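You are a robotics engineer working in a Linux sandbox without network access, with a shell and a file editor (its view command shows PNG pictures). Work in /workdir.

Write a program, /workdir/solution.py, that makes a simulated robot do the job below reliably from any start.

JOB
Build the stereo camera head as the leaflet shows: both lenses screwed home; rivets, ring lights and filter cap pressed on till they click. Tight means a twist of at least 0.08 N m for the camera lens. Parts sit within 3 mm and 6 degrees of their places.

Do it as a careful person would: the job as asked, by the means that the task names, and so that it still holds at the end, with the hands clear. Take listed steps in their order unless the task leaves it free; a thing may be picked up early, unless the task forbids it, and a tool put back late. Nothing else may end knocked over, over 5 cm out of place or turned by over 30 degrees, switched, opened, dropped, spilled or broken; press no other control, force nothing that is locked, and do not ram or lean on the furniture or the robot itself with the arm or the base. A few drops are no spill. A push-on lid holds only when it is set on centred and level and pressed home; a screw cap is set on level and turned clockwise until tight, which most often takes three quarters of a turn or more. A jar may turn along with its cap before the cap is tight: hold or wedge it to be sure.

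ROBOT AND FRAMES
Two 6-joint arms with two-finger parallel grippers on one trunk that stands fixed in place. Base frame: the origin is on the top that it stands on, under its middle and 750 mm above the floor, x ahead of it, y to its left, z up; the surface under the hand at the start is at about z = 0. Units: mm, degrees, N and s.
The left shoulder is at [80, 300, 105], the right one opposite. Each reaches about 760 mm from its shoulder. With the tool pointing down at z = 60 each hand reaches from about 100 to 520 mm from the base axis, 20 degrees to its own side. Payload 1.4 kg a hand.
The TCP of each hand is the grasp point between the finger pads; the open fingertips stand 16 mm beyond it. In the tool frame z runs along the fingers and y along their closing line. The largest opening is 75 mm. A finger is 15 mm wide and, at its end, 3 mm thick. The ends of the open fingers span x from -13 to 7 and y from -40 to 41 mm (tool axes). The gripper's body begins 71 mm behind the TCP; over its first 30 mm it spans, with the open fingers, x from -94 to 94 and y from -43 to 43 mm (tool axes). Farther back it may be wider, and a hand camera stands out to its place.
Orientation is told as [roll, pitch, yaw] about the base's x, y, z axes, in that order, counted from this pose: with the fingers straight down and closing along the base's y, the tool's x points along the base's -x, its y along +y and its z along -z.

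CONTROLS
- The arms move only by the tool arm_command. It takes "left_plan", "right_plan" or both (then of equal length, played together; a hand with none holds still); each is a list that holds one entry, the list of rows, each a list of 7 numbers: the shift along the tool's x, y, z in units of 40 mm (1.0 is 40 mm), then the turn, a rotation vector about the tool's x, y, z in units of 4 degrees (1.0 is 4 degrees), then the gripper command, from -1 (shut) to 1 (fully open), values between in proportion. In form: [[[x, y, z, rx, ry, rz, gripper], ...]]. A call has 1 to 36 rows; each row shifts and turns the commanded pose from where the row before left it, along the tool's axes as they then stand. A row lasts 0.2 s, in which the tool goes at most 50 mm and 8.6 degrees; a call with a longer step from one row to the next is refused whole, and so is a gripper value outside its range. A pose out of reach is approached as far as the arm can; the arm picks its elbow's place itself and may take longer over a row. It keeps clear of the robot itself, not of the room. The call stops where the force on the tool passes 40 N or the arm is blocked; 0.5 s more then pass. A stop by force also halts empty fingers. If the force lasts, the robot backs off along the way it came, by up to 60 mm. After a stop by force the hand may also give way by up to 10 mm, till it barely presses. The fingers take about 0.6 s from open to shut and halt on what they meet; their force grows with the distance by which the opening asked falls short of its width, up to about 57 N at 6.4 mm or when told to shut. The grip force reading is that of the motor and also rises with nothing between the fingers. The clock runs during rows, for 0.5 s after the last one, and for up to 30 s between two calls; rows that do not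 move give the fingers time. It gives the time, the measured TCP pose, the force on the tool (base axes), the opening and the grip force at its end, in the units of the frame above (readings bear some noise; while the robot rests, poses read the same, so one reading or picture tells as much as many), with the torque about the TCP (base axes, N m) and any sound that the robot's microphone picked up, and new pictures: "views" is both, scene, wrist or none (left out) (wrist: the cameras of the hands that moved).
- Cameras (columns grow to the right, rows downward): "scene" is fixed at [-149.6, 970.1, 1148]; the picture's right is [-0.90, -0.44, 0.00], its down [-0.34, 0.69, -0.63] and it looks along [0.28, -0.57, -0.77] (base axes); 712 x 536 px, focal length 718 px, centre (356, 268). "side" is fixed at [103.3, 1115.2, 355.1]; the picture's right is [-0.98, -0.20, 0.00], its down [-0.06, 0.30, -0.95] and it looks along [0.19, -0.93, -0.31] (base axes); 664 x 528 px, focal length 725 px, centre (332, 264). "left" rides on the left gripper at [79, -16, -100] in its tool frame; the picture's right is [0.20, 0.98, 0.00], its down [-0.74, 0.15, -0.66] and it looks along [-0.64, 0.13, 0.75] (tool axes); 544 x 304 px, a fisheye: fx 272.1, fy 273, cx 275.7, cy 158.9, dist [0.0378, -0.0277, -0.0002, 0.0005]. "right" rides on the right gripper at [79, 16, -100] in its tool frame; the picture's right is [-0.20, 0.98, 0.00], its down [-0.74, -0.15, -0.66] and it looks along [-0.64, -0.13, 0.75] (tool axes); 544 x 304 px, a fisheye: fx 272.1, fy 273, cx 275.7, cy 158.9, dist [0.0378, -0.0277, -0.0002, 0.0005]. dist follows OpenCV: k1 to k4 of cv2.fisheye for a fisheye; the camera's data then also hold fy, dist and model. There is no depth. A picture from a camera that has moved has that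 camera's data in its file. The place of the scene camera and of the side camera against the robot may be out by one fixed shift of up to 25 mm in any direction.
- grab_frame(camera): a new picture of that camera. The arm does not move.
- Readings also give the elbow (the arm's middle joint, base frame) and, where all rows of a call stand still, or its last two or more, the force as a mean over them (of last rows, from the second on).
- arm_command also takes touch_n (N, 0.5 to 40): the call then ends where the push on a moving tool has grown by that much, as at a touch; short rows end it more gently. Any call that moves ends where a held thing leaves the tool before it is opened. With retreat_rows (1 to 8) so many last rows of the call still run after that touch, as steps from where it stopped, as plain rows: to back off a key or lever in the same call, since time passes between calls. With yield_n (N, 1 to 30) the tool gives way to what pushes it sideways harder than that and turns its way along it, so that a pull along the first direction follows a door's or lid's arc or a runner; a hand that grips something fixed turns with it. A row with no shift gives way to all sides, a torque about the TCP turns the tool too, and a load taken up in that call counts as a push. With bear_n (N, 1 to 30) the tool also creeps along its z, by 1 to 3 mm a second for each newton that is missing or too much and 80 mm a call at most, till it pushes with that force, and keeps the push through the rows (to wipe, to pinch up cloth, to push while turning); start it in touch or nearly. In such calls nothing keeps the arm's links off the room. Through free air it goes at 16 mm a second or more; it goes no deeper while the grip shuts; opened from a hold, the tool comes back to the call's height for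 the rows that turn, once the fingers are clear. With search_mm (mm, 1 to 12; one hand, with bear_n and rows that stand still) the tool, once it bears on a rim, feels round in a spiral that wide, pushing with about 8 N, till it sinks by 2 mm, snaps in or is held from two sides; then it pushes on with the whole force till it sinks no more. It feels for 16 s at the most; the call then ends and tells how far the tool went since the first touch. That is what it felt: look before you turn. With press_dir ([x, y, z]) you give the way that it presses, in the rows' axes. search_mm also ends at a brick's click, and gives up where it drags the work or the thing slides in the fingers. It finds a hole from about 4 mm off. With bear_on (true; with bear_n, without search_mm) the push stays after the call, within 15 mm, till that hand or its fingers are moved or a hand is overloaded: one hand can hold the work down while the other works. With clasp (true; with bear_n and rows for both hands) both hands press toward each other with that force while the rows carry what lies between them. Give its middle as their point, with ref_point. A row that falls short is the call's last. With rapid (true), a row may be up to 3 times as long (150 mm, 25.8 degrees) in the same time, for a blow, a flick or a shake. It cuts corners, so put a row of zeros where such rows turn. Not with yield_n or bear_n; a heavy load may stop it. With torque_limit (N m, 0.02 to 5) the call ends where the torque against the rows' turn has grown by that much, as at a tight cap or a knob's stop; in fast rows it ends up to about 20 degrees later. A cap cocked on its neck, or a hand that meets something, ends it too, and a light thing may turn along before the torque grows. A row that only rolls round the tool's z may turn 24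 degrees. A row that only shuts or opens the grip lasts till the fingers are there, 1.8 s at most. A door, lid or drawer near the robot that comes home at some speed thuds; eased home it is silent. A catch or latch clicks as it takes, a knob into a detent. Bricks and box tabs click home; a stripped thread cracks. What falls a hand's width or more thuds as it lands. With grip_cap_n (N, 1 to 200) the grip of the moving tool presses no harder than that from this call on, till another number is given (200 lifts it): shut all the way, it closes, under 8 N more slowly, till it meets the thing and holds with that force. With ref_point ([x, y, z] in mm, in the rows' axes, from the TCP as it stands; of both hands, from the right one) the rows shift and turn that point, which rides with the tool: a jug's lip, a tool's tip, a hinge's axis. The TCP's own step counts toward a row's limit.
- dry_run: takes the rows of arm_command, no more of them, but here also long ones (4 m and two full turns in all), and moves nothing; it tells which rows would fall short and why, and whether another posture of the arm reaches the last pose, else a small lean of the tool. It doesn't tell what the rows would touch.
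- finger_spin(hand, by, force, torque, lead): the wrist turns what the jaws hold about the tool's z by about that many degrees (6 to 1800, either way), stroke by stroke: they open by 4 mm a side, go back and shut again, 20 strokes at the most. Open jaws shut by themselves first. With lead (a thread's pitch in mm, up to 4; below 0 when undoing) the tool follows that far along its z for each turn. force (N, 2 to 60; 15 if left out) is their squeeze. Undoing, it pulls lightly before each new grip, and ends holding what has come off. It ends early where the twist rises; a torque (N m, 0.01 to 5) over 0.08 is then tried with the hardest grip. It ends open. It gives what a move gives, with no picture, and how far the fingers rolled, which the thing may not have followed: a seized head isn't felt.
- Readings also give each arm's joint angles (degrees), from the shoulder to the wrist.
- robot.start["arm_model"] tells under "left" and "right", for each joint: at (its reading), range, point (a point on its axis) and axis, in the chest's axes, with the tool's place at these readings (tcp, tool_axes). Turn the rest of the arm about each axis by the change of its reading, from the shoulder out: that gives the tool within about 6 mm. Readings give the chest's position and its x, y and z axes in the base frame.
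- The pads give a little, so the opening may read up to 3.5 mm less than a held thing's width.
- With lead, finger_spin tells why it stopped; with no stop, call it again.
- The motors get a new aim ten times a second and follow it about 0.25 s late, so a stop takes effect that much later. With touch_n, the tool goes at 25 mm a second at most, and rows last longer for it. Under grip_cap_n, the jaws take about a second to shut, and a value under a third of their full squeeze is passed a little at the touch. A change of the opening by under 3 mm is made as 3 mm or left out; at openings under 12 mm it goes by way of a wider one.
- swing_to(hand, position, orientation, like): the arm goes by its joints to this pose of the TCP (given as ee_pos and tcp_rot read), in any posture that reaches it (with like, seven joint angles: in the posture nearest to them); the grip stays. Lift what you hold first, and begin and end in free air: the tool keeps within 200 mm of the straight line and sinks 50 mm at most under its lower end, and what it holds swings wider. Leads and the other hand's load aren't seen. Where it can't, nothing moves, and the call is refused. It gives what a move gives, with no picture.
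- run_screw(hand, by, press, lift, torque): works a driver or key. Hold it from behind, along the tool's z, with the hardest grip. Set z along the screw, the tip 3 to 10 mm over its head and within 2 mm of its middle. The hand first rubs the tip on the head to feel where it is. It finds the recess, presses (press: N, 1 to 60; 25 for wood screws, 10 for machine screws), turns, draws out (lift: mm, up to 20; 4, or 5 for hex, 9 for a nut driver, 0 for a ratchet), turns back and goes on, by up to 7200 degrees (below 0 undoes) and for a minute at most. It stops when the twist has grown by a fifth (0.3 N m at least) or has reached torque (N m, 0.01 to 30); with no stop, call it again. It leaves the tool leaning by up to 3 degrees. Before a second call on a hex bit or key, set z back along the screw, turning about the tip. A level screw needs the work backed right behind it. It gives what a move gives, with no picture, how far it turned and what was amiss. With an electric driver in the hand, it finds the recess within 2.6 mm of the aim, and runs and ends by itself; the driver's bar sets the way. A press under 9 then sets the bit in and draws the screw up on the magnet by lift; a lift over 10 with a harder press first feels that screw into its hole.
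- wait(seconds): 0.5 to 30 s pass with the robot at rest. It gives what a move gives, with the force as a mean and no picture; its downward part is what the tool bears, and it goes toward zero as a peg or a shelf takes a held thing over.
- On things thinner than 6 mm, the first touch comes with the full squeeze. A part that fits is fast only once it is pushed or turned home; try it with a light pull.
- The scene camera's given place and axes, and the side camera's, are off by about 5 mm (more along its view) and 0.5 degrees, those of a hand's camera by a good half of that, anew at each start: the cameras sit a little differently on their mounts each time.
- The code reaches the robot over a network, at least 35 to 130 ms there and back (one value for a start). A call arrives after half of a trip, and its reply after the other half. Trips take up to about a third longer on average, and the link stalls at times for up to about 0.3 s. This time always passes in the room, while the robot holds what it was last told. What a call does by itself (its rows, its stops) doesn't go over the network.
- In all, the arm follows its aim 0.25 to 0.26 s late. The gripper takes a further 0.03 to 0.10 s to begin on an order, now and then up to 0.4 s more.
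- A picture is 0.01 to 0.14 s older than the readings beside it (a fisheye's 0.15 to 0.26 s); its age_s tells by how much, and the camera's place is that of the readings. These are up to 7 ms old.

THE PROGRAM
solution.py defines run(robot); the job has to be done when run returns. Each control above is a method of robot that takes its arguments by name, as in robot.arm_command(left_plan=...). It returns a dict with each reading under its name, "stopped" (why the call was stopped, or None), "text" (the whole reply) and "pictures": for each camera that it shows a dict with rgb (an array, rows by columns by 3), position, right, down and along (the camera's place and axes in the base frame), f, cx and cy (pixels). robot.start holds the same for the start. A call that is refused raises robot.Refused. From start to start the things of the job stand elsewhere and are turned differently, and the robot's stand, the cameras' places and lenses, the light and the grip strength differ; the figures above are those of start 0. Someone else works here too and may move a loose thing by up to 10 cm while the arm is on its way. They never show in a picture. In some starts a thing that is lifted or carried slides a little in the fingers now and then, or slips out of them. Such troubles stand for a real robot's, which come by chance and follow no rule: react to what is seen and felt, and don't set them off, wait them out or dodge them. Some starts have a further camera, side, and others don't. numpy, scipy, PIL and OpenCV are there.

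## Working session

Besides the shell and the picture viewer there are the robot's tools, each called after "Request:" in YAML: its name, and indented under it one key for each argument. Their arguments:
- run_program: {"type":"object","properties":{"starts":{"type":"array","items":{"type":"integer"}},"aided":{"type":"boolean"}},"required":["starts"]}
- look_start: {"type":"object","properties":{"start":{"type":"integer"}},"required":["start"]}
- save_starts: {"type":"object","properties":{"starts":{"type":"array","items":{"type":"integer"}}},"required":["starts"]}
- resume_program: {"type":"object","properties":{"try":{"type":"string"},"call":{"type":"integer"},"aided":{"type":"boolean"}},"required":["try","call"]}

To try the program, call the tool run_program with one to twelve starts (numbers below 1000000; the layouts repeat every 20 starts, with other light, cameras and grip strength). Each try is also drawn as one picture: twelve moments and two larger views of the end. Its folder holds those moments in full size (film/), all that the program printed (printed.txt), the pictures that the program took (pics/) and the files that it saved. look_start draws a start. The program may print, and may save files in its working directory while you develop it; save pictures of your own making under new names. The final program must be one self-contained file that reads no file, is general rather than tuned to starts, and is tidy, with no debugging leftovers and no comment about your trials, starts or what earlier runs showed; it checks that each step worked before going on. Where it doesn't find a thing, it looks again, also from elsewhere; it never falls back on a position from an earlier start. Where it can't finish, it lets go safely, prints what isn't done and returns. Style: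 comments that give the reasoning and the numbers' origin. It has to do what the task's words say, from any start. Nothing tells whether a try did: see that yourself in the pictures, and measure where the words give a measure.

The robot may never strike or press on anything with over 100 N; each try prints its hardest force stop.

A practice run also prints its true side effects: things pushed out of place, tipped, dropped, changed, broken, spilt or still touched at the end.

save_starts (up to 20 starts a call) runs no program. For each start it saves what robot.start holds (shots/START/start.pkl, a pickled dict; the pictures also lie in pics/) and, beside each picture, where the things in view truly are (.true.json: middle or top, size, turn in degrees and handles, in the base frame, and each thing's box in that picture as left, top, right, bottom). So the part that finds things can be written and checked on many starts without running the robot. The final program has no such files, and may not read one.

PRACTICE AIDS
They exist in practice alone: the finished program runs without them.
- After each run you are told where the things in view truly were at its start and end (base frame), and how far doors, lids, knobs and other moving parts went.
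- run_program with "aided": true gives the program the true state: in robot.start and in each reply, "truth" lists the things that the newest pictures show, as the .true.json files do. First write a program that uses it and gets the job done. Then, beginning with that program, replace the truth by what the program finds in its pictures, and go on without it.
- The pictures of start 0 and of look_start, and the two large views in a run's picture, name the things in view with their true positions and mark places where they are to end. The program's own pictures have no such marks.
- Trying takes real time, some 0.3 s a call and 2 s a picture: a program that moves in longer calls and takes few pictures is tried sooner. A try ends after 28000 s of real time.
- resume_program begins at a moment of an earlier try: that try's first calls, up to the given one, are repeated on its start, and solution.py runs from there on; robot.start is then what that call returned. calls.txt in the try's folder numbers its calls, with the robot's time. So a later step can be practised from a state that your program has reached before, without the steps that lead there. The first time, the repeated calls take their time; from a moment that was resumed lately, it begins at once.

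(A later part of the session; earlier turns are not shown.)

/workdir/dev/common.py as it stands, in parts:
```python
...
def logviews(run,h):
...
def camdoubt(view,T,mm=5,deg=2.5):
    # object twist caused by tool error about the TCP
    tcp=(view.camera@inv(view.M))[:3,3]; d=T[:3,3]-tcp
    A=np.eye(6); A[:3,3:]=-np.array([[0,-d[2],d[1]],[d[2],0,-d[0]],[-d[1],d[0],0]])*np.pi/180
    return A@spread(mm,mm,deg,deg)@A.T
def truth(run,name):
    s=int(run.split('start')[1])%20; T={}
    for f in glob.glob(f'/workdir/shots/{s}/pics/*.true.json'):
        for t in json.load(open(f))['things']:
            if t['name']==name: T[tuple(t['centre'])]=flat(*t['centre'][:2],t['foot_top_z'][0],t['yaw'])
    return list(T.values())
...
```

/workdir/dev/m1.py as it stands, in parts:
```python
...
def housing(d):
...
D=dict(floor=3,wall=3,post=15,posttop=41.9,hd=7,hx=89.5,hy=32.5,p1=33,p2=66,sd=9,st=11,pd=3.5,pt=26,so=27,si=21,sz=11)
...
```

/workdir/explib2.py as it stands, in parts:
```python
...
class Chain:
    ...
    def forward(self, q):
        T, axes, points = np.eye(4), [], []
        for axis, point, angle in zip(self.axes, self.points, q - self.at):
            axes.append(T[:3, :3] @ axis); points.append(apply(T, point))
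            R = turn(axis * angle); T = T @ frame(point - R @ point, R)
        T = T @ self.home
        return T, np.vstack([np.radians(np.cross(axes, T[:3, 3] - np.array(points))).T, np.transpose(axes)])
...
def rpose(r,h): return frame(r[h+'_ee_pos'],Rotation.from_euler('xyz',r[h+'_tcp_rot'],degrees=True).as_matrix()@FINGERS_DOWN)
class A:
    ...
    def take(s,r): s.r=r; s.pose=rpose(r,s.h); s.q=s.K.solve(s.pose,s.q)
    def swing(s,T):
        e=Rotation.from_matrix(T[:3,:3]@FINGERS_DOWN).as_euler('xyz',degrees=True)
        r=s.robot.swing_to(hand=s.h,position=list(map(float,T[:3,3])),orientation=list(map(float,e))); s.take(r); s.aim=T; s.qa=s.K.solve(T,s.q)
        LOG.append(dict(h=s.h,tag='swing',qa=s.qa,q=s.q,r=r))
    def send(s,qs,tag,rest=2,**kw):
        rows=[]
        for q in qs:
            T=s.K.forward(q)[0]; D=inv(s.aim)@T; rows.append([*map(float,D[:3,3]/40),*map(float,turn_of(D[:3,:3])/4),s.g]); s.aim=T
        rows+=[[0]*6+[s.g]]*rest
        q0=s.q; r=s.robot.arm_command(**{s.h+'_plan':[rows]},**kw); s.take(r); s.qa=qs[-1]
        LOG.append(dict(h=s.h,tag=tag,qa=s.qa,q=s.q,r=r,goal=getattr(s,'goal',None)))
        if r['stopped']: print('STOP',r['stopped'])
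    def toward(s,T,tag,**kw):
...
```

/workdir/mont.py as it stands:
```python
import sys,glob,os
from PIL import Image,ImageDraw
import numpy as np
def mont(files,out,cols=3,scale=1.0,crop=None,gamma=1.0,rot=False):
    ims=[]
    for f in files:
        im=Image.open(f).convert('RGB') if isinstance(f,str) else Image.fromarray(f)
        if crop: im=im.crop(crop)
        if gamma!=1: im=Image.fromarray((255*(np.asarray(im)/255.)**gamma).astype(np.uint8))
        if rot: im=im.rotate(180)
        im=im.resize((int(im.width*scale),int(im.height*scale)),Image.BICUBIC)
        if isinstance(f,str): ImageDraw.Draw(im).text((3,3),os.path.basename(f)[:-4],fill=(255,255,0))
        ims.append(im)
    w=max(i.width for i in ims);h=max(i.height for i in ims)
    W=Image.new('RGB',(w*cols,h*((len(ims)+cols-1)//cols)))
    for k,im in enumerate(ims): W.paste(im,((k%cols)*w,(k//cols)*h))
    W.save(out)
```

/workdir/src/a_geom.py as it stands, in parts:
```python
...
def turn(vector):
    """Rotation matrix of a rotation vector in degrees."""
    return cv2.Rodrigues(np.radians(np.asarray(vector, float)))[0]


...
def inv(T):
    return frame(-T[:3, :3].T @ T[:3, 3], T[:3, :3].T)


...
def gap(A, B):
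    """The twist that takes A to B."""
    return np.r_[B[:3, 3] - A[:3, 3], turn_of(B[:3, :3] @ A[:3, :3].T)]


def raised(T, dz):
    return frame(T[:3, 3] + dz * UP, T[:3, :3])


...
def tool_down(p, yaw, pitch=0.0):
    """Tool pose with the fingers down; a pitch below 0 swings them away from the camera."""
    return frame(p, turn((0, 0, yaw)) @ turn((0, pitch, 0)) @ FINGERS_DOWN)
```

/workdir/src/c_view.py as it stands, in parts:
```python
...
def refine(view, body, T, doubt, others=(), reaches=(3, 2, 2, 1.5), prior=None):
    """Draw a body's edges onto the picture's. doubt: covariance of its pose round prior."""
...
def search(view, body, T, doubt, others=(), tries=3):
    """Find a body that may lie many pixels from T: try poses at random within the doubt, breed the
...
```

View /workdir/tmp/a.png

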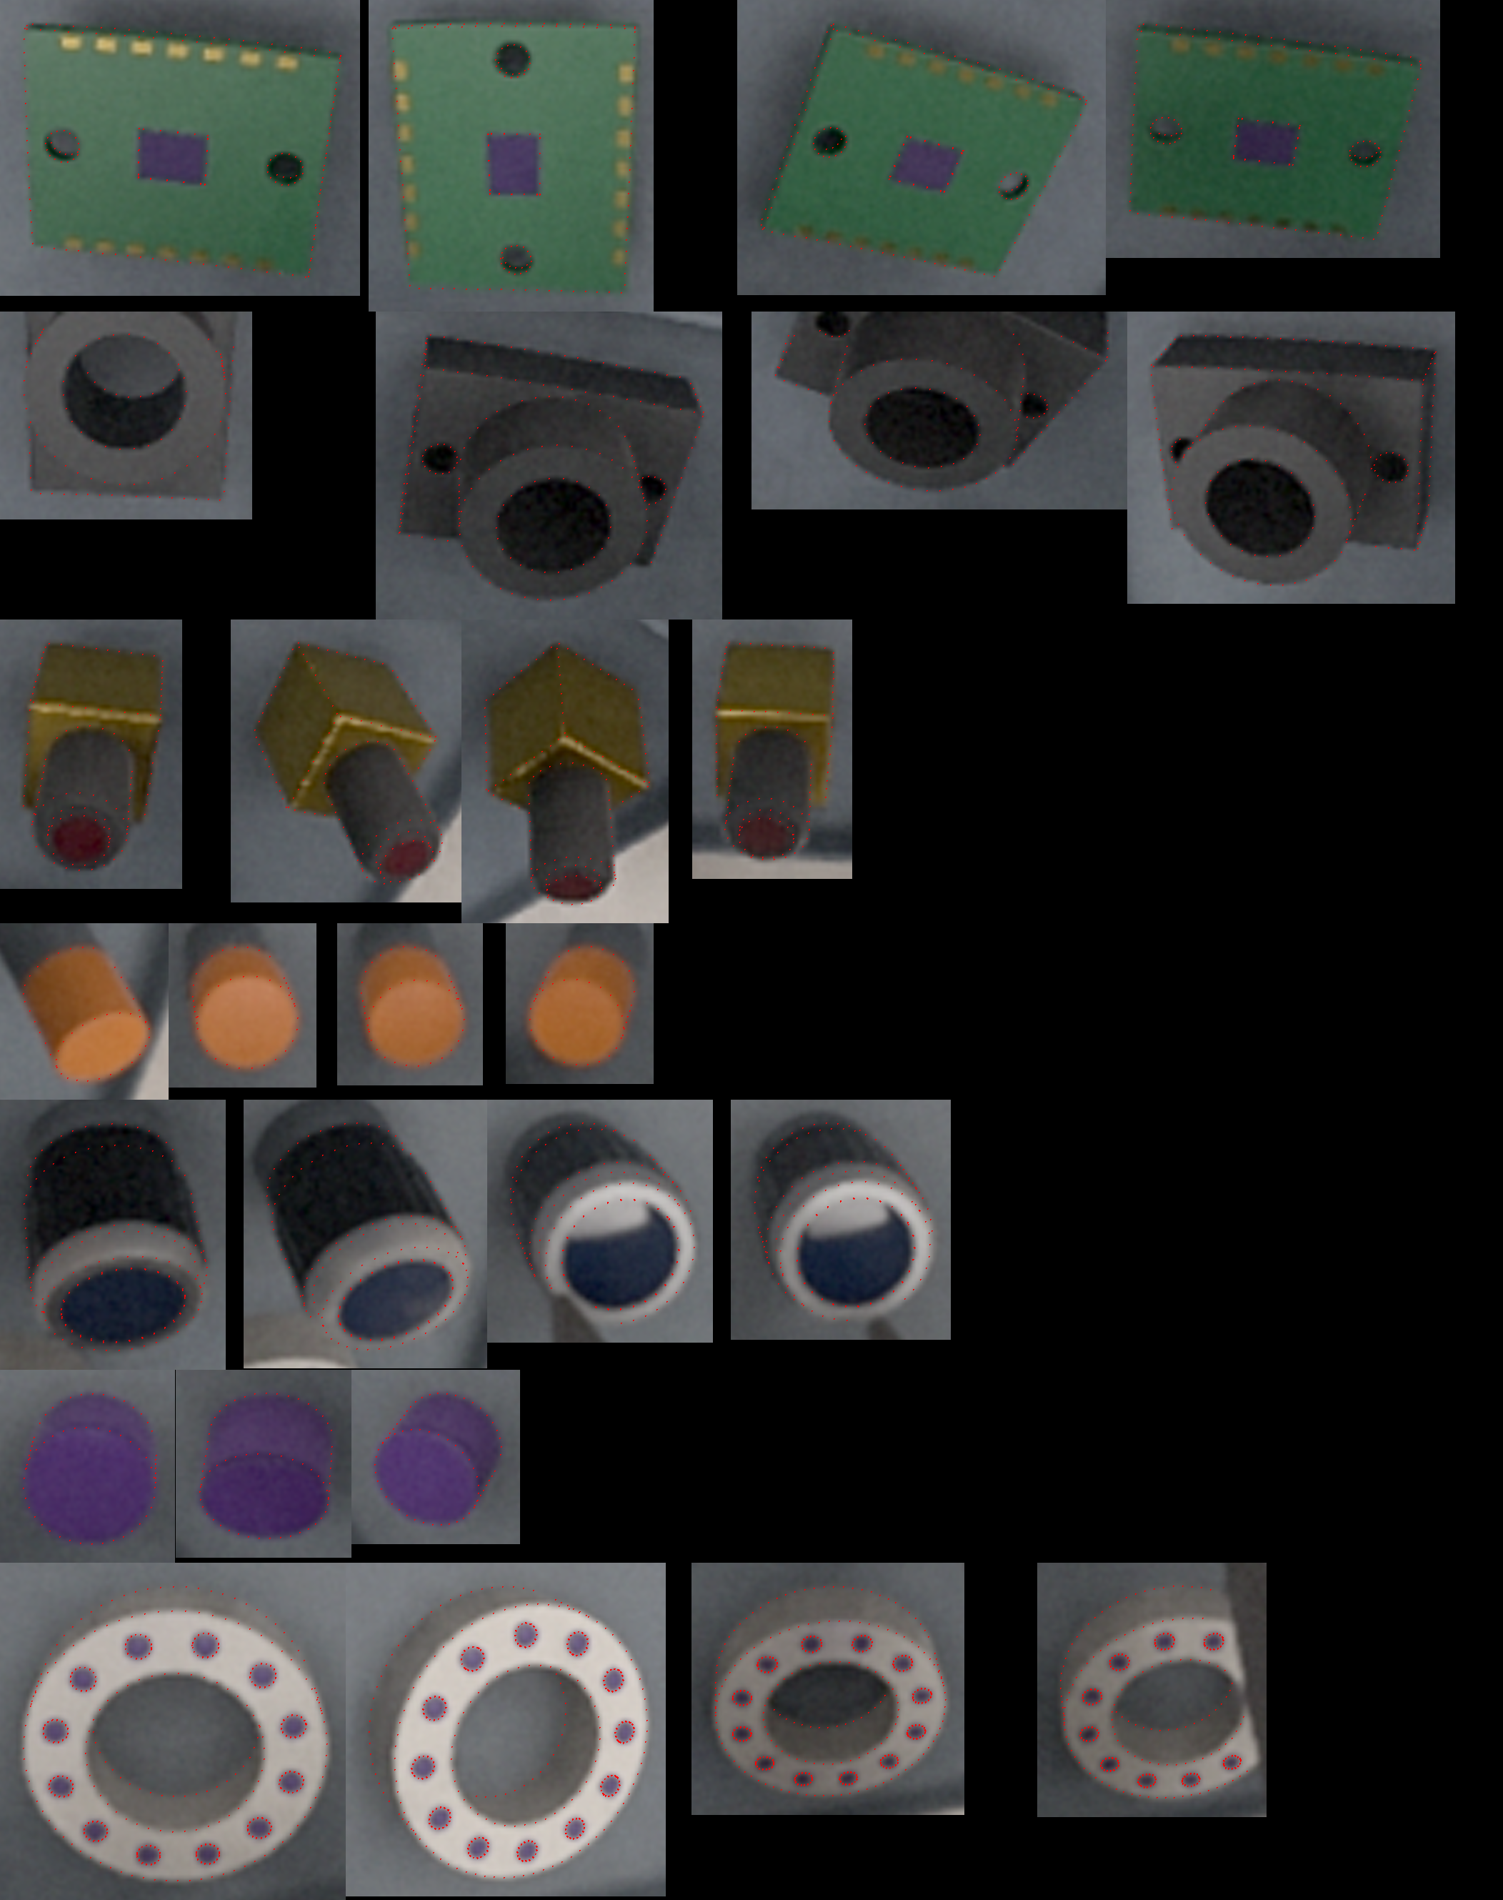

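```bash
cd /workdir/dev; cat >> common.py <<'E'
def plots(panels,cols,out='/workdir/tmp/a.png',w=260,h=200):
    """panels: list of (title,[(x,y,colour)])"""
    ims=[]
    for title,sets in panels:
        im=np.full((h,w,3),255,np.uint8); X=np.concatenate([np.ravel(s[0]) for s in sets]); Y=np.concatenate([np.ravel(s[1]) for s in sets])
        for x,y,c in sets:
            for a,b in zip(np.ravel(x),np.ravel(y)): cv2.circle(im,(int(8+(a-X.min())/(np.ptp(X)+1e-9)*(w-16)),int(h-8-(b-Y.min())/(np.ptp(Y)+1e-9)*(h-30))),2,c,-1)
        cv2.putText(im,'%s x%.1f..%.1f y%.2f..%.2f'%(title,X.min(),X.max(),Y.min(),Y.max()),(3,12),0,0.36,(0,0,0)); im[-1]=im[:,-1]=0; ims.append(im)
    mont(ims,out,cols)
E
cat > c3.py <<'E'
from common import *
P=[]
for i,run in enumerate(sys.argv[1:]):
    log=pickle.load(open(f'/workdir/runs/{run}/log.pkl','rb'))[2:]
    log=[e for e in log if e['tag'][-1]!='+']
    col=lambda e:{'r1':(255,0,0),'r3':(0,0,255),'e3':(0,200,200)}.get(e['tag'][:2],(0,160,0))
    P+=[('q',[(e['qa'][j],e['q'][j],col(e)) for e in log]) for j in range(6)]
    P+=[('lag',[(n,e['qa'][j]-e['q'][j],col(e)) for n,e in enumerate(log)]) for j in range(6)]
plots(P,6)
E
python c3.py 007_start4 007_start1
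```

```text
(no output)
```

View /workdir/tmp/a.png

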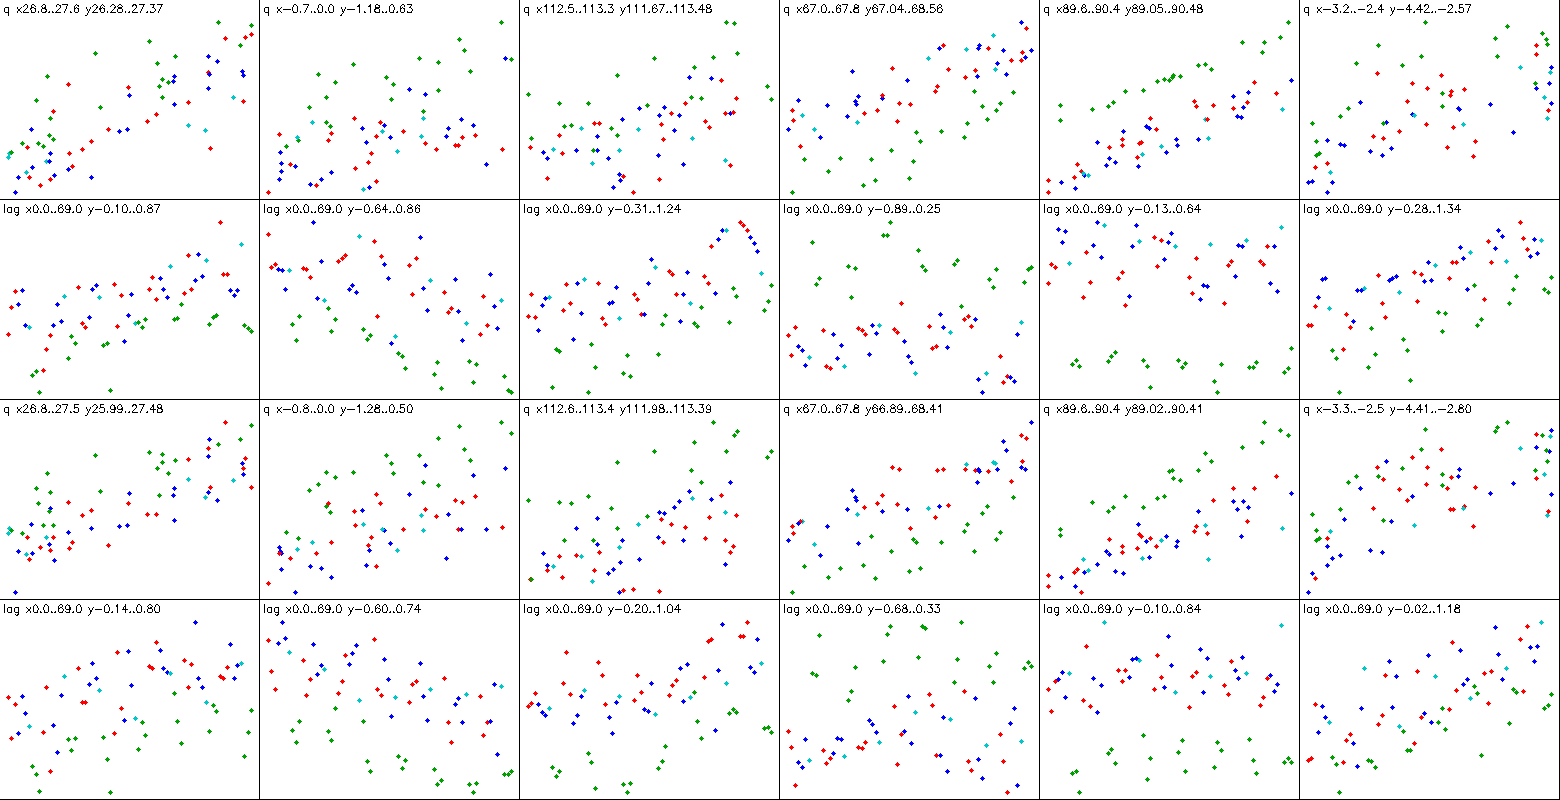

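```bash
cd /workdir/dev; cat > c4.py <<'E'
from common import *
R=[]
for run in ['007_start4','007_start1']:
    log=pickle.load(open(f'/workdir/runs/{run}/log.pkl','rb'))[2:]
    log=[e for e in log if e['tag'][-1]!='+']
    L=np.array([e['qa']-e['q'] for e in log]).reshape(7,10,6); L=(L-L.mean(0)).reshape(-1,6); t=np.arange(70)
    L=L-np.array([np.polyval(np.polyfit(t,L[:,j],1),t) for j in range(6)]).T; R.append(L)
    print('std',L.std(0),'lag1',[round(np.corrcoef(L[1:,j],L[:-1,j])[0,1],2) for j in range(6)]); print(np.corrcoef(L.T))
print([round(np.corrcoef(R[0][:,j],R[1][:,j])[0,1],2) for j in range(6)])
print(log[5]['r']['text'])
print(log[5]['r']['left_ee_pos'])
E
python c4.py; sed -n 5,7p ../runs/007_start4/calls.txt | cut -c1-700
```

```text
std [0.11 0.16 0.16 0.13 0.08 0.15] lag1 [np.float64(0.27), np.float64(-0.05), np.float64(0.26), np.float64(0.4), np.float64(0.05), np.float64(0.16)]
[[ 1.   -0.09  0.17  0.01  0.32  0.63]
 [-0.09  1.   -0.61  0.4  -0.1  -0.18]
 [ 0.17 -0.61  1.   -0.77  0.25  0.32]
 [ 0.01  0.4  -0.77  1.   -0.19 -0.15]
 [ 0.32 -0.1   0.25 -0.19  1.    0.4 ]
 [ 0.63 -0.18  0.32 -0.15  0.4   1.  ]]
std [0.13 0.13 0.13 0.12 0.09 0.15] lag1 [np.float64(0.17), np.float64(-0.08), np.float64(0.25), np.float64(0.23), np.float64(-0.11), np.float64(-0.14)]
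[[ 1.   -0.01  0.07  0.    0.55  0.58]
 [-0.01  1.   -0.33  0.13  0.09  0.17]
 [ 0.07 -0.33  1.   -0.7   0.12  0.05]
 [ 0.    0.13 -0.7   1.   -0.07  0.07]
 [ 0.55  0.09  0.12 -0.07  1.    0.35]
 [ 0.58  0.17  0.05  0.07  0.35  1.  ]]
[np.float64(0.22), np.float64(0.25), np.float64(0.46), np.float64(0.24), np.float64(0.06), np.float64(0.27)]
clock: 28.4
left_ee_pos: [259.2, 200.7, 94.6]
left_tcp_rot: [-0.3, -0.6, -29.9]
left_contact_force: [-0.3, 0.6, -0.1]
left_mean force: [0.17, 0.37, 0.37]
left_ft_torque: [0.0, 0.02, -0.04]
left_grip_width: 74.9
left_gripper_force: 0.0
left_joint angles: [26.8, -1.3, 0.0, 112.7, 68.0, 89.6, -3.1]
left_elbow: [73.0, 293.9, 369.1]
right_ee_pos: [399.2, -295.0, 120.6]
right_tcp_rot: [0.6, 1.0, -0.1]
right_contact_force: [-0.9, 0.0, -0.6]
right_mean force: [-0.01, -0.05, -0.22]
right_ft_torque: [0.0, 0.04, 0.0]
right_grip_width: 74.9
right_gripper_force: 0.0
right_joint angles: [0.5, 26.0, 0.0, 73.8, 81.2, 89.4, 0.6]
right_elbow: [196.1, -298.8, 342.0]
left joints allow a turn about the tool's z of: [120.0, -130.0]
chest position: [0.0, 0.0, 105.1]
chest axes: [[1.0, 0.0, 0.0], [0.0, 1.0, 0.0], [0.0, 0.0, 1.0]]
[259.2, 200.7, 94.6]
5 9.8 s arm_command
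6 11.8 s arm_command
7 14.8 s arm_command
```

```bash
cd /workdir; cat > exp5.py <<'E'
def run(robot):
    np.set_printoptions(precision=2,suppress=True,linewidth=200); out=open('out.txt','w')
    a=A(robot,'left'); a.toward(tool_down((330,300,125),0),'back'); P=tool_down((260,200,90),-30); a.swing(P)
    def rows(R,tag,**kw):
        r=robot.arm_command(left_plan=[[list(map(float,x))+[1] for x in R]],**kw); a.take(r); print(tag,gap(P,a.pose),a.q-a.qa,r['clock'],file=out,flush=True)
    Z=[0]*6
    for i in range(2): rows([[0.004,0,0,0,0,0.004]]*36,'tiny')
    a.swing(P)
    for i in range(2): rows([[0.0004,0,0,0,0,0.0004]]*36+[],'tinier')
    a.swing(P)
    for i in range(6): rows([[0,.2,-.2,0,0,0],Z]+[[0,-.05,.05,0,0,0]]*4+[Z]*2,'same')
    for i in range(6): rows([[0,.2,-.2,0,0,0],Z]+[[0,-.05,.05,0,0,0]]*3+[[0,-.04,.05,0,0,0]]+[Z]*2,'walk')
    a.swing(P)
    for i in range(3): rows([[.3,.3,-.3,1,1,1],Z]+[[*(turn(-4*np.ones(3))@[-.3,-.3,.3]),-1,-1,-1]]+[Z]*2,'turn')
    for i in range(8):
        a.swing(raised(P,8)); a.swing(P); print('swing',gap(P,a.pose),a.q-a.qa,a.r['clock'],file=out,flush=True)
    for j in (3,4,0,1):
        a.swing(P); q=a.qa.copy(); e=np.eye(6)[j]; a.send([q-2*e,q-e,q],'x'); L=[]
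        for i in range(12):
            a.send([q+0.1*(i+1)*e],'x',rest=0); L.append(a.q[j]-q[j])
        print('steps',j,np.array(L),file=out,flush=True)
E
cat src/a_geom.py explib2.py exp5.py > solution.py
```

```text
(no output)
```

Request:
run_program:
  starts: [4]
  aided: true

```text
start 4: the program ran to its end; ended at 129 s after 96 calls; force stops 0; side effects: none; picture: runs/008_start4/film.png
truly, at the start (base frame, mm): camera housing middle [261.0, 246.0, 21.0], turned 173.0 degrees; dot projector middle [235.0, 589.0, 25.0], turned -87.0 degrees; face plate middle [390.0, 528.0, 28.0], turned -87.0 degrees; sensor board middle [298.0, 569.0, 18.0], turned -87.0 degrees; lens mount middle [238.0, 525.0, 17.0], turned -87.0 degrees; sensor board middle [302.0, 479.0, 18.0], turned -87.0 degrees; lens mount middle [241.0, 460.0, 17.0], turned -87.0 degrees; push rivet middle [261.0, -116.0, 21.0], turned -90.0 degrees; push rivet middle [261.0, -166.0, 21.0], turned -90.0 degrees; push rivet middle [262.0, -216.0, 21.0], turned -90.0 degrees; push rivet middle [262.0, -266.0, 21.0], turned -90.0 degrees; camera lens middle [343.0, -131.0, 22.0], turned -90.0 degrees; camera lens middle [343.0, -197.0, 22.0], turned -90.0 degrees; ring light middle [409.0, -142.0, 10.0], turned -90.0 degrees; ring light middle [410.0, -238.0, 10.0], turned -90.0 degrees; filter cap middle [344.0, -259.0, 12.0], turned -90.0 degrees
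truly, at the end (base frame, mm): camera housing middle [261.0, 246.0, 21.0], turned 173.0 degrees; dot projector middle [235.0, 589.0, 25.0], turned -87.0 degrees; face plate middle [390.0, 528.0, 28.0], turned -87.0 degrees; sensor board middle [298.0, 569.0, 18.0], turned -87.0 degrees; lens mount middle [238.0, 525.0, 17.0], turned -87.0 degrees; sensor board middle [302.0, 479.0, 18.0], turned -87.0 degrees; lens mount middle [241.0, 460.0, 17.0], turned -87.0 degrees; push rivet middle [261.0, -116.0, 21.0], turned -90.0 degrees; push rivet middle [261.0, -166.0, 21.0], turned -90.0 degrees; push rivet middle [262.0, -216.0, 21.0], turned -90.0 degrees; push rivet middle [262.0, -266.0, 21.0], turned -90.0 degrees; camera lens middle [343.0, -131.0, 22.0], turned -90.0 degrees; camera lens middle [343.0, -197.0, 22.0], turned -90.0 degrees; ring light middle [409.0, -142.0, 10.0], turned -90.0 degrees; ring light middle [410.0, -238.0, 10.0], turned -90.0 degrees; filter cap middle [344.0, -259.0, 12.0], turned -90.0 degrees
```

```bash
cd /workdir; cat runs/008_start4/out.txt
```

```text
tiny [-4.6   2.2  -0.3  -0.14  0.55 -0.4 ] [-0.14 -0.71  0.84  0.29 -0.38 -0.54] 12.1
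tiny [-10.8    5.7    0.3   -0.31   0.07  -0.8 ] [-0.09 -2.76  2.58  0.09 -0.31 -0.89] 19.8
tinier [-4.5   1.3  -0.2  -0.06  0.5  -0.3 ] [ 0.07 -0.61  0.72  0.3  -0.28 -0.23] 28.4
tinier [-4.3   1.1   0.1  -0.06  0.5  -0.3 ] [ 0.09 -0.56  0.6   0.37 -0.28 -0.21] 36.2
same [ 0.1   0.6   4.1  -0.37 -0.25 -0.3 ] [-0.21 -0.54 -0.48  0.63 -0.22 -0.51] 39.2
same [ 0.    0.    3.2  -0.42 -0.33 -0.3 ] [-0.09 -0.56 -0.26  0.34 -0.23 -0.39] 41.4
same [ 0.4   1.4   2.6  -0.36 -0.02 -0.4 ] [-0.43 -0.32 -0.32  0.45 -0.31 -0.83] 43.5
same [ 0.5   1.    3.5  -0.36 -0.02 -0.4 ] [-0.37 -0.29 -0.55  0.66 -0.31 -0.77] 45.7
same [ 0.1   1.3   3.5  -0.31  0.06 -0.4 ] [-0.38 -0.3  -0.52  0.74 -0.31 -0.78] 47.9
same [ 0.2   1.2   3.2  -0.36 -0.02 -0.4 ] [-0.38 -0.36 -0.42  0.59 -0.31 -0.78] 50.1
walk [ 0.2   1.4   3.3  -0.31  0.06 -0.4 ] [-0.41 -0.29 -0.49  0.7  -0.31 -0.81] 52.3
walk [ 0.5   1.3   3.5  -0.31  0.06 -0.4 ] [-0.42 -0.22 -0.6   0.74 -0.31 -0.82] 54.4
walk [ 0.9   1.6   3.5  -0.31  0.06 -0.4 ] [-0.52 -0.18 -0.65  0.74 -0.31 -0.92] 56.7
walk [ 0.9   2.8   2.6  -0.26  0.15 -0.4 ] [-0.74 -0.17 -0.43  0.62 -0.3  -1.14] 58.9
walk [ 0.5   3.1   2.4  -0.26  0.15 -0.4 ] [-0.76 -0.27 -0.28  0.57 -0.3  -1.16] 61.1
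walk [ 1.9   2.3   3.7  -0.27 -0.07 -0.4 ] [-0.69 -0.15 -0.73  0.7  -0.21 -1.09] 63.2
turn [ 0.2  -0.8   0.1  -0.39  0.92 -0.2 ] [-0.31  0.71 -0.62  0.56 -0.76 -0.51] 65.6
turn [-0.6   0.    0.1  -0.08  0.86 -0.3 ] [-0.18  0.56 -0.45  0.62 -0.46 -0.48] 67.2
turn [ 0.1   0.2   0.7  -0.18  0.68 -0.2 ] [-0.31  0.47 -0.54  0.6  -0.47 -0.51] 68.8
swing [ 0.6  -0.4   1.1  -0.33  0.42 -0.2 ] [-0.25  0.33 -0.54  0.44 -0.49 -0.45] 70.4
swing [ 0.5  -0.7   1.5  -0.33  0.42 -0.1 ] [-0.2   0.33 -0.63  0.53 -0.49 -0.3 ] 72.0
swing [ 0.2  -0.6   1.5  -0.33  0.42 -0.1 ] [-0.19  0.26 -0.57  0.53 -0.49 -0.29] 73.6
swing [ 0.2  -0.5   0.8  -0.28  0.51 -0.1 ] [-0.21  0.37 -0.49  0.45 -0.48 -0.31] 75.2
swing [ 0.3  -0.9   1.7  -0.33  0.42 -0.1 ] [-0.14  0.3  -0.65  0.58 -0.49 -0.24] 76.8
swing [ 0.1  -0.4   1.4  -0.28  0.51 -0.1 ] [-0.22  0.32 -0.58  0.59 -0.48 -0.32] 78.4
swing [ 0.1  -0.6   1.2  -0.33  0.42 -0.1 ] [-0.18  0.25 -0.49  0.46 -0.49 -0.28] 80.0
swing [-0.1  -0.8   1.3  -0.33  0.42 -0.1 ] [-0.12  0.23 -0.49  0.49 -0.49 -0.23] 81.7
steps 3 [-0.68 -0.4  -0.05 -0.02 -0.04 -0.04 -0.04  0.29  0.38  0.38  0.38  0.67]
steps 4 [-0.48  0.02 -0.08 -0.08  0.02  0.02  0.01  0.42  0.42  0.42  0.42  0.91]
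steps 0 [-0.21 -0.01 -0.04 -0.01  0.02  0.3   0.3   0.5   0.5   0.74  0.82  0.86]
steps 1 [-0.46 -0.11 -0.12 -0.12 -0.1   0.49  0.48  0.48  0.55  0.53  0.69  0.69]
```

```bash
cd /workdir/dev; cat > c5.py <<'E'
from common import *
exec(open('/workdir/explib2.py').read())
P=[]
for run,s in [('007_start4',4),('006_start4',4),('006_start0',0)]:
    K=Chain(pickle.load(open(f'/workdir/shots/{s}/start.pkl','rb')),'left')
    log=[e for e in pickle.load(open(f'/workdir/runs/{run}/log.pkl','rb'))[2:] if 'left_mean force' in e['r']]
    tau=[];lag=[]
    for e in log:
        Jm=K.forward(e['q'])[1]; tau.append(np.degrees(Jm[:3].T)@np.array(e['r']['left_mean force'])/1000+Jm[3:].T@np.array(e['r']['left_ft_torque'])); lag.append(e['qa']-e['q'])
    tau=np.array(tau);lag=np.array(lag)
    P+=[('J%d'%(j+1),[(lag[:,j],tau[:,j],(255,0,0))]) for j in range(6)]
plots(P,6)
E
python c5.py
```

```text
(no output)
```

View /workdir/tmp/a.png

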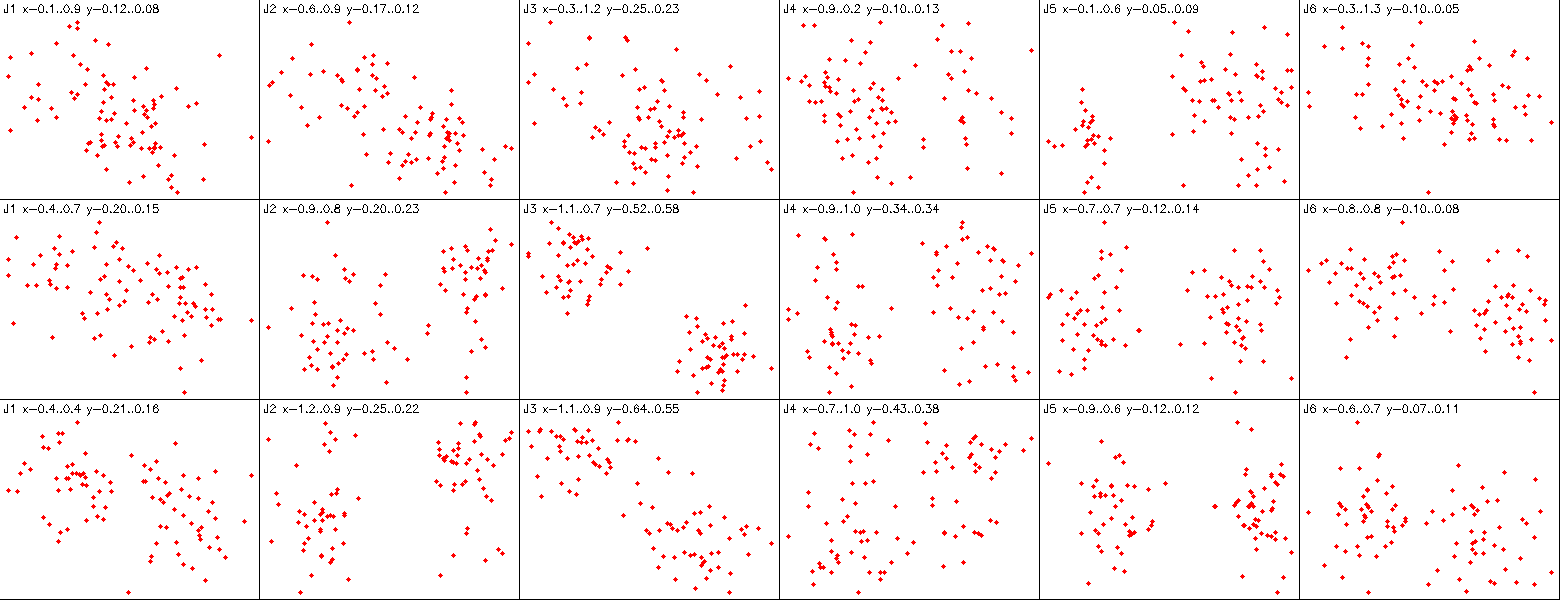

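```bash
cd /workdir; cat > exp6.py <<'E'
def run(robot):
    np.set_printoptions(precision=2,suppress=True,linewidth=200); out=open('out.txt','w')
    a=A(robot,'left'); a.toward(tool_down((330,300,125),0),'back'); P=tool_down((300,200,90),-30); a.swing(P)
    E=np.eye(6)
    for mode in ('plain','j6','swing','back'):
      for js in ((4,),(3,),(0,),(1,)):
        a.swing(P); q=a.qa.copy(); e=E[list(js)].sum(0); a.send([q-2*e,q-e,q],'x'); L=[a.q[js[0]]-q[js[0]]]
        for i in range(10):
            t=q+0.1*(i+1)*e
            if mode=='plain': a.send([t],'x',rest=0)
            elif mode=='j6': a.send([t+4*E[5],t],'x',rest=0)
            elif mode=='swing': a.swing(a.K.forward(t)[0])
            elif mode=='back': a.send([t-0.7*e,t],'x',rest=1)
            L.append(a.q[js[0]]-q[js[0]])
        print(mode,js,np.array(L),file=out,flush=True)
E
cat src/a_geom.py explib2.py exp6.py > solution.py
```

```text
(no output)
```

Request:
run_program:
  starts: [4]
  aided: true

```text
start 4: the program ran to its end; ended at 193 s after 194 calls; force stops 0; side effects: none; picture: runs/009_start4/film.png
truly, at the start (base frame, mm): camera housing middle [261.0, 246.0, 21.0], turned 173.0 degrees; dot projector middle [235.0, 589.0, 25.0], turned -87.0 degrees; face plate middle [390.0, 528.0, 28.0], turned -87.0 degrees; sensor board middle [298.0, 569.0, 18.0], turned -87.0 degrees; lens mount middle [238.0, 525.0, 17.0], turned -87.0 degrees; sensor board middle [302.0, 479.0, 18.0], turned -87.0 degrees; lens mount middle [241.0, 460.0, 17.0], turned -87.0 degrees; push rivet middle [261.0, -116.0, 21.0], turned -90.0 degrees; push rivet middle [261.0, -166.0, 21.0], turned -90.0 degrees; push rivet middle [262.0, -216.0, 21.0], turned -90.0 degrees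; push rivet middle [262.0, -266.0, 21.0], turned -90.0 degrees; camera lens middle [343.0, -131.0, 22.0], turned -90.0 degrees; camera lens middle [343.0, -197.0, 22.0], turned -90.0 degrees; ring light middle [409.0, -142.0, 10.0], turned -90.0 degrees; ring light middle [410.0, -238.0, 10.0], turned -90.0 degrees; filter cap middle [344.0, -259.0, 12.0], turned -90.0 degrees
truly, at the end (base frame, mm): camera housing middle [261.0, 246.0, 21.0], turned 173.0 degrees; dot projector middle [235.0, 589.0, 25.0], turned -87.0 degrees; face plate middle [390.0, 528.0, 28.0], turned -87.0 degrees; sensor board middle [298.0, 569.0, 18.0], turned -87.0 degrees; lens mount middle [238.0, 525.0, 17.0], turned -87.0 degrees; sensor board middle [302.0, 479.0, 18.0], turned -87.0 degrees; lens mount middle [241.0, 460.0, 17.0], turned -87.0 degrees; push rivet middle [261.0, -116.0, 21.0], turned -90.0 degrees; push rivet middle [261.0, -166.0, 21.0], turned -90.0 degrees; push rivet middle [262.0, -216.0, 21.0], turned -90.0 degrees; push rivet middle [262.0, -266.0, 21.0], turned -90.0 degrees; camera lens middle [343.0, -131.0, 22.0], turned -90.0 degrees; camera lens middle [343.0, -197.0, 22.0], turned -90.0 degrees; ring light middle [409.0, -142.0, 10.0], turned -90.0 degrees; ring light middle [410.0, -238.0, 10.0], turned -90.0 degrees; filter cap middle [344.0, -259.0, 12.0], turned -90.0 degrees
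```

```bash
cd /workdir; cat runs/009_start4/out.txt
```

```text
plain (4,) [-0.48 -0.48 -0.48 -0.48  0.03  0.03  0.03  0.03  0.43  0.43  0.43]
plain (3,) [-0.6  -0.6  -0.57 -0.46 -0.48 -0.05 -0.14  0.2   0.2   0.3   0.68]
plain (0,) [-0.35 -0.11 -0.11  0.14  0.12  0.31  0.31  0.57  0.57  0.57  0.87]
plain (1,) [-0.53 -0.52 -0.52 -0.16 -0.16 -0.13 -0.13  0.44  0.45  0.48  0.48]
j6 (4,) [-0.34 -0.25 -0.34 -0.05 -0.05 -0.05  0.15  0.15  0.26  0.56  0.55]
j6 (3,) [-0.43 -0.44 -0.38  0.03  0.04  0.03  0.14  0.15  0.34  0.33  0.57]
j6 (0,) [-0.54 -0.12 -0.05 -0.07  0.18  0.25  0.44  0.43  0.31  0.62  0.72]
j6 (1,) [-0.6  -0.27 -0.17  0.1   0.09  0.3   0.24  0.23  0.49  0.71  0.72]
swing (4,) [-0.54 -0.15 -0.15 -0.15 -0.15  0.25  0.35  0.35  0.35  0.46  0.46]
swing (3,) [-0.69 -0.69 -0.22 -0.2  -0.22 -0.22 -0.22 -0.22  0.17  0.18  0.15]
swing (0,) [-0.16 -0.17  0.08  0.08  0.04  0.21  0.21  0.38  0.38  0.64  0.64]
swing (1,) [-0.6  -0.6  -0.31 -0.31 -0.02 -0.   -0.    0.28  0.28  0.28  0.47]
back (4,) [-0.54 -0.55 -0.15 -0.16 -0.05 -0.06 -0.05  0.45  0.44  0.55  0.55]
back (3,) [-0.41 -0.4  -0.29 -0.2  -0.07  0.12  0.13  0.24  0.52  0.54  0.51]
back (0,) [-0.09 -0.08 -0.08 -0.03  0.08  0.22  0.34  0.44  0.5   0.52  0.63]
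back (1,) [-0.84 -0.42 -0.27 -0.09 -0.08 -0.09  0.02  0.06  0.47  0.39  0.46]
```

```bash
cd /workdir/dev; cat > k1.py <<'E'
from m1 import *
exec(open('/workdir/explib2.py').read().split('def rpose')[0])
D.update(floor=18.3,wall=2.7,hd=6.5,hx=90.7,hy=32.6,p1=33.5,p2=66.6,sd=8.55,st=25.7,pd=3,pt=39.9,so=27,si=21.5,sz=25.9); B=housing(D)
OUT={}
for s in (4,0,7):
    run=f'006_start{s}'; vs,ms=logviews(run,'left'); T=truth(run,'camera housing')[0]
    log=[e for e in pickle.load(open(f'/workdir/runs/{run}/log.pkl','rb')) if 'left' in e['r'].get('pictures',{})]
    rows=[]; last=None
    for v,e in zip(vs,log):
        d=camdoubt(v,T,7,3)
        f=search(v,B,T if last is None or e['tag']!='fine2' else last,d)
        f=refine(v,B,f.pose,d,prior=T,reaches=(2,1.5,1.5,1.5)); last=f.pose
        rows.append(dict(tag=e['tag'],q=e['q'],qa=e['qa'],rel=inv(v.camera)@f.pose,share=f.share,info=f.information,count=f.count,M=v.M,read=rpose(v.r,'left'),pose=f.pose))
        true=T@inv(f.pose)@rpose(v.r,'left')
        if s==4: print('%-6s %.2f %3d'%(e['tag'],f.share,f.count),gap(rpose(v.r,'left'),true),np.sign(e['qa']-e['q']).astype(int))
    OUT[s]=(T,rows)
pickle.dump(OUT,open('/workdir/tmp/k1.pkl','wb'))
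E
python k1.py
```

```text
big2   0.71 461 [-2.65 -7.62  2.62 -3.8  -5.92  0.67] [-1  1  1 -1  1  1]
fine2  0.73 449 [-2.02 -6.27  2.59 -3.53 -6.    0.87] [ 1  1 -1  1 -1  1]
fine2  0.71 467 [-2.39 -6.77  2.14 -3.62 -5.94  0.97] [ 1  1 -1 -1  1 -1]
fine2  0.73 451 [-2.57 -7.    2.55 -3.84 -5.8   1.03] [ 1 -1 -1 -1  1 -1]
fine2  0.73 452 [-2.08 -7.57  2.35 -3.68 -5.93  0.87] [ 1 -1  1  1  1 -1]
fine2  0.76 467 [-2.52 -7.05  2.5  -3.75 -5.82  0.91] [ 1  1 -1 -1 -1  1]
fine2  0.75 441 [-2.51 -7.41  2.02 -3.88 -5.81  1.01] [ 1 -1 -1  1  1 -1]
fine2  0.74 448 [-2.9  -7.79  2.91 -3.68 -5.95  0.59] [-1  1 -1 -1 -1 -1]
big2   0.74 578 [-0.82 -3.33  5.04 -1.81 -6.65  0.45] [ 1  1  1 -1  1  1]
fine2  0.74 589 [-0.67 -2.74  5.25 -1.93 -6.55  0.81] [ 1 -1  1 -1  1  1]
fine2  0.73 577 [-0.3  -2.52  4.86 -1.79 -6.66  0.63] [-1 -1  1  1 -1 -1]
fine2  0.73 604 [-0.88 -3.35  5.38 -1.89 -6.5   0.58] [-1  1 -1 -1 -1 -1]
fine2  0.74 581 [-0.52 -2.93  5.07 -1.72 -6.6   0.64] [-1 -1  1 -1 -1 -1]
fine2  0.72 575 [-0.56 -3.5   4.94 -1.9  -6.48  0.59] [ 1 -1 -1  1  1  1]
fine2  0.72 579 [-0.86 -3.34  5.14 -2.02 -6.63  0.52] [ 1  1  1 -1  1  1]
fine2  0.73 590 [-0.55 -3.13  5.46 -1.81 -6.54  0.61] [ 1  1 -1  1 -1  1]
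big2   0.73 572 [ -5.66 -12.06   2.69  -5.54  -4.22   0.91] [ 1  1  1 -1  1 -1]
fine2  0.74 578 [ -5.19 -12.09   2.38  -5.4   -4.31   0.94] [ 1  1  1  1 -1  1]
fine2  0.74 585 [ -4.9  -11.91   2.69  -5.36  -4.26   0.99] [ 1  1  1  1 -1 -1]
fine2  0.73 576 [ -5.68 -12.52   2.56  -5.51  -4.17   0.81] [-1 -1  1 -1  1  1]
fine2  0.74 573 [ -5.71 -12.72   3.17  -5.46  -4.12   0.64] [ 1 -1  1 -1  1  1]
fine2  0.73 559 [ -5.36 -12.12   2.84  -5.54  -4.23   0.88] [ 1 -1 -1  1  1  1]
fine2  0.72 574 [ -5.99 -13.06   2.61  -5.57  -4.14   0.69] [-1  1 -1  1  1 -1]
fine2  0.72 562 [ -5.21 -12.53   1.7   -5.38  -4.2    0.94] [ 1  1 -1  1  1  1]
calib  0.74 595 [ -4.74 -12.93   4.16  -5.36  -4.59   0.69] [ 1 -1  1  1 -1 -1]
calib  0.79 401 [ -4.34 -11.82  -1.52  -5.49  -4.54   1.17] [ 1  1 -1  1  1  1]
calib  0.73 368 [ -5.02 -10.89   7.58  -4.5   -5.13   0.21] [ 1 -1  1 -1 -1  1]
calib  0.73 365 [-3.11 -9.61 -1.77 -4.41 -5.71  0.88] [-1  1 -1  1  1  1]
calib  0.74 469 [-1.03 -6.53 -3.23 -3.42 -6.45  1.22] [-1 -1  1  1 -1  1]
calib  0.70 623 [-1.87 -7.96  0.32 -3.71 -5.76  1.23] [ 1 -1  1 -1  1  1]
calib  0.75 346 [-2.2   3.27  8.83 -0.23 -6.62  0.61] [-1 -1  1 -1 -1 -1]
calib  0.77 412 [-0.68 -0.87  4.91 -2.08 -6.83  0.69] [ 1  1 -1  1  1  1]
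calib  0.77 543 [ 0.56  3.16  4.42 -0.42 -6.68  0.81] [ 1  1 -1  1 -1  1]
calib  0.76 576 [ 0.64 -4.77  1.2  -2.4  -6.58  1.12] [ 1  1 -1  1  1 -1]
calib  0.77 562 [-0.82 -1.68  1.11 -1.57 -6.74  0.86] [ 1 -1  1 -1 -1 -1]
calib  0.72 330 [-1.92  0.37  7.3  -1.87 -6.71  0.96] [ 1  1 -1 -1 -1 -1]
calib  0.74 484 [-0.84 -4.63 -1.47 -3.32 -6.65  1.44] [ 1  1 -1  1  1 -1]
calib  0.74 505 [ -5.23 -11.45   2.93  -4.77  -4.94   0.89] [ 1 -1  1 -1  1 -1]
calib  0.76 586 [ -8.6  -16.     0.82  -5.57  -3.49   1.06] [ 1 -1  1  1  1 -1]
calib  0.78 324 [ -7.14 -14.36  -0.46  -6.07  -3.7    0.73] [-1  1 -1  1 -1 -1]
calib  0.78 283 [ -2.32 -12.71   2.16  -4.81  -4.88   1.14] [-1 -1  1  1 -1 -1]
calib  0.76 447 [-11.45 -15.85   2.63  -6.07  -2.89   0.62] [ 1 -1  1 -1  1  1]
calib  0.78 430 [-2.05 -9.1   3.85 -4.4  -5.29  0.71] [-1  1 -1  1 -1 -1]
calib  0.76 487 [ -5.84 -11.48  -0.55  -5.17  -4.57   1.05] [ 1  1 -1 -1  1  1]
calib  0.75 422 [-4.05 -9.39  6.26 -4.11 -5.51  0.36] [-1 -1  1 -1 -1  1]
calib  0.76 474 [-1.7  -8.54 -0.85 -3.83 -6.08  1.02] [-1  1 -1  1 -1  1]
calib  0.72 541 [-3.63 -9.18  6.44 -3.28 -5.82  0.23] [ 1 -1  1 -1  1  1]
calib  0.66 618 [-2.72 -9.43  4.04 -3.45 -5.64  0.78] [ 1  1 -1  1  1  1]
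```

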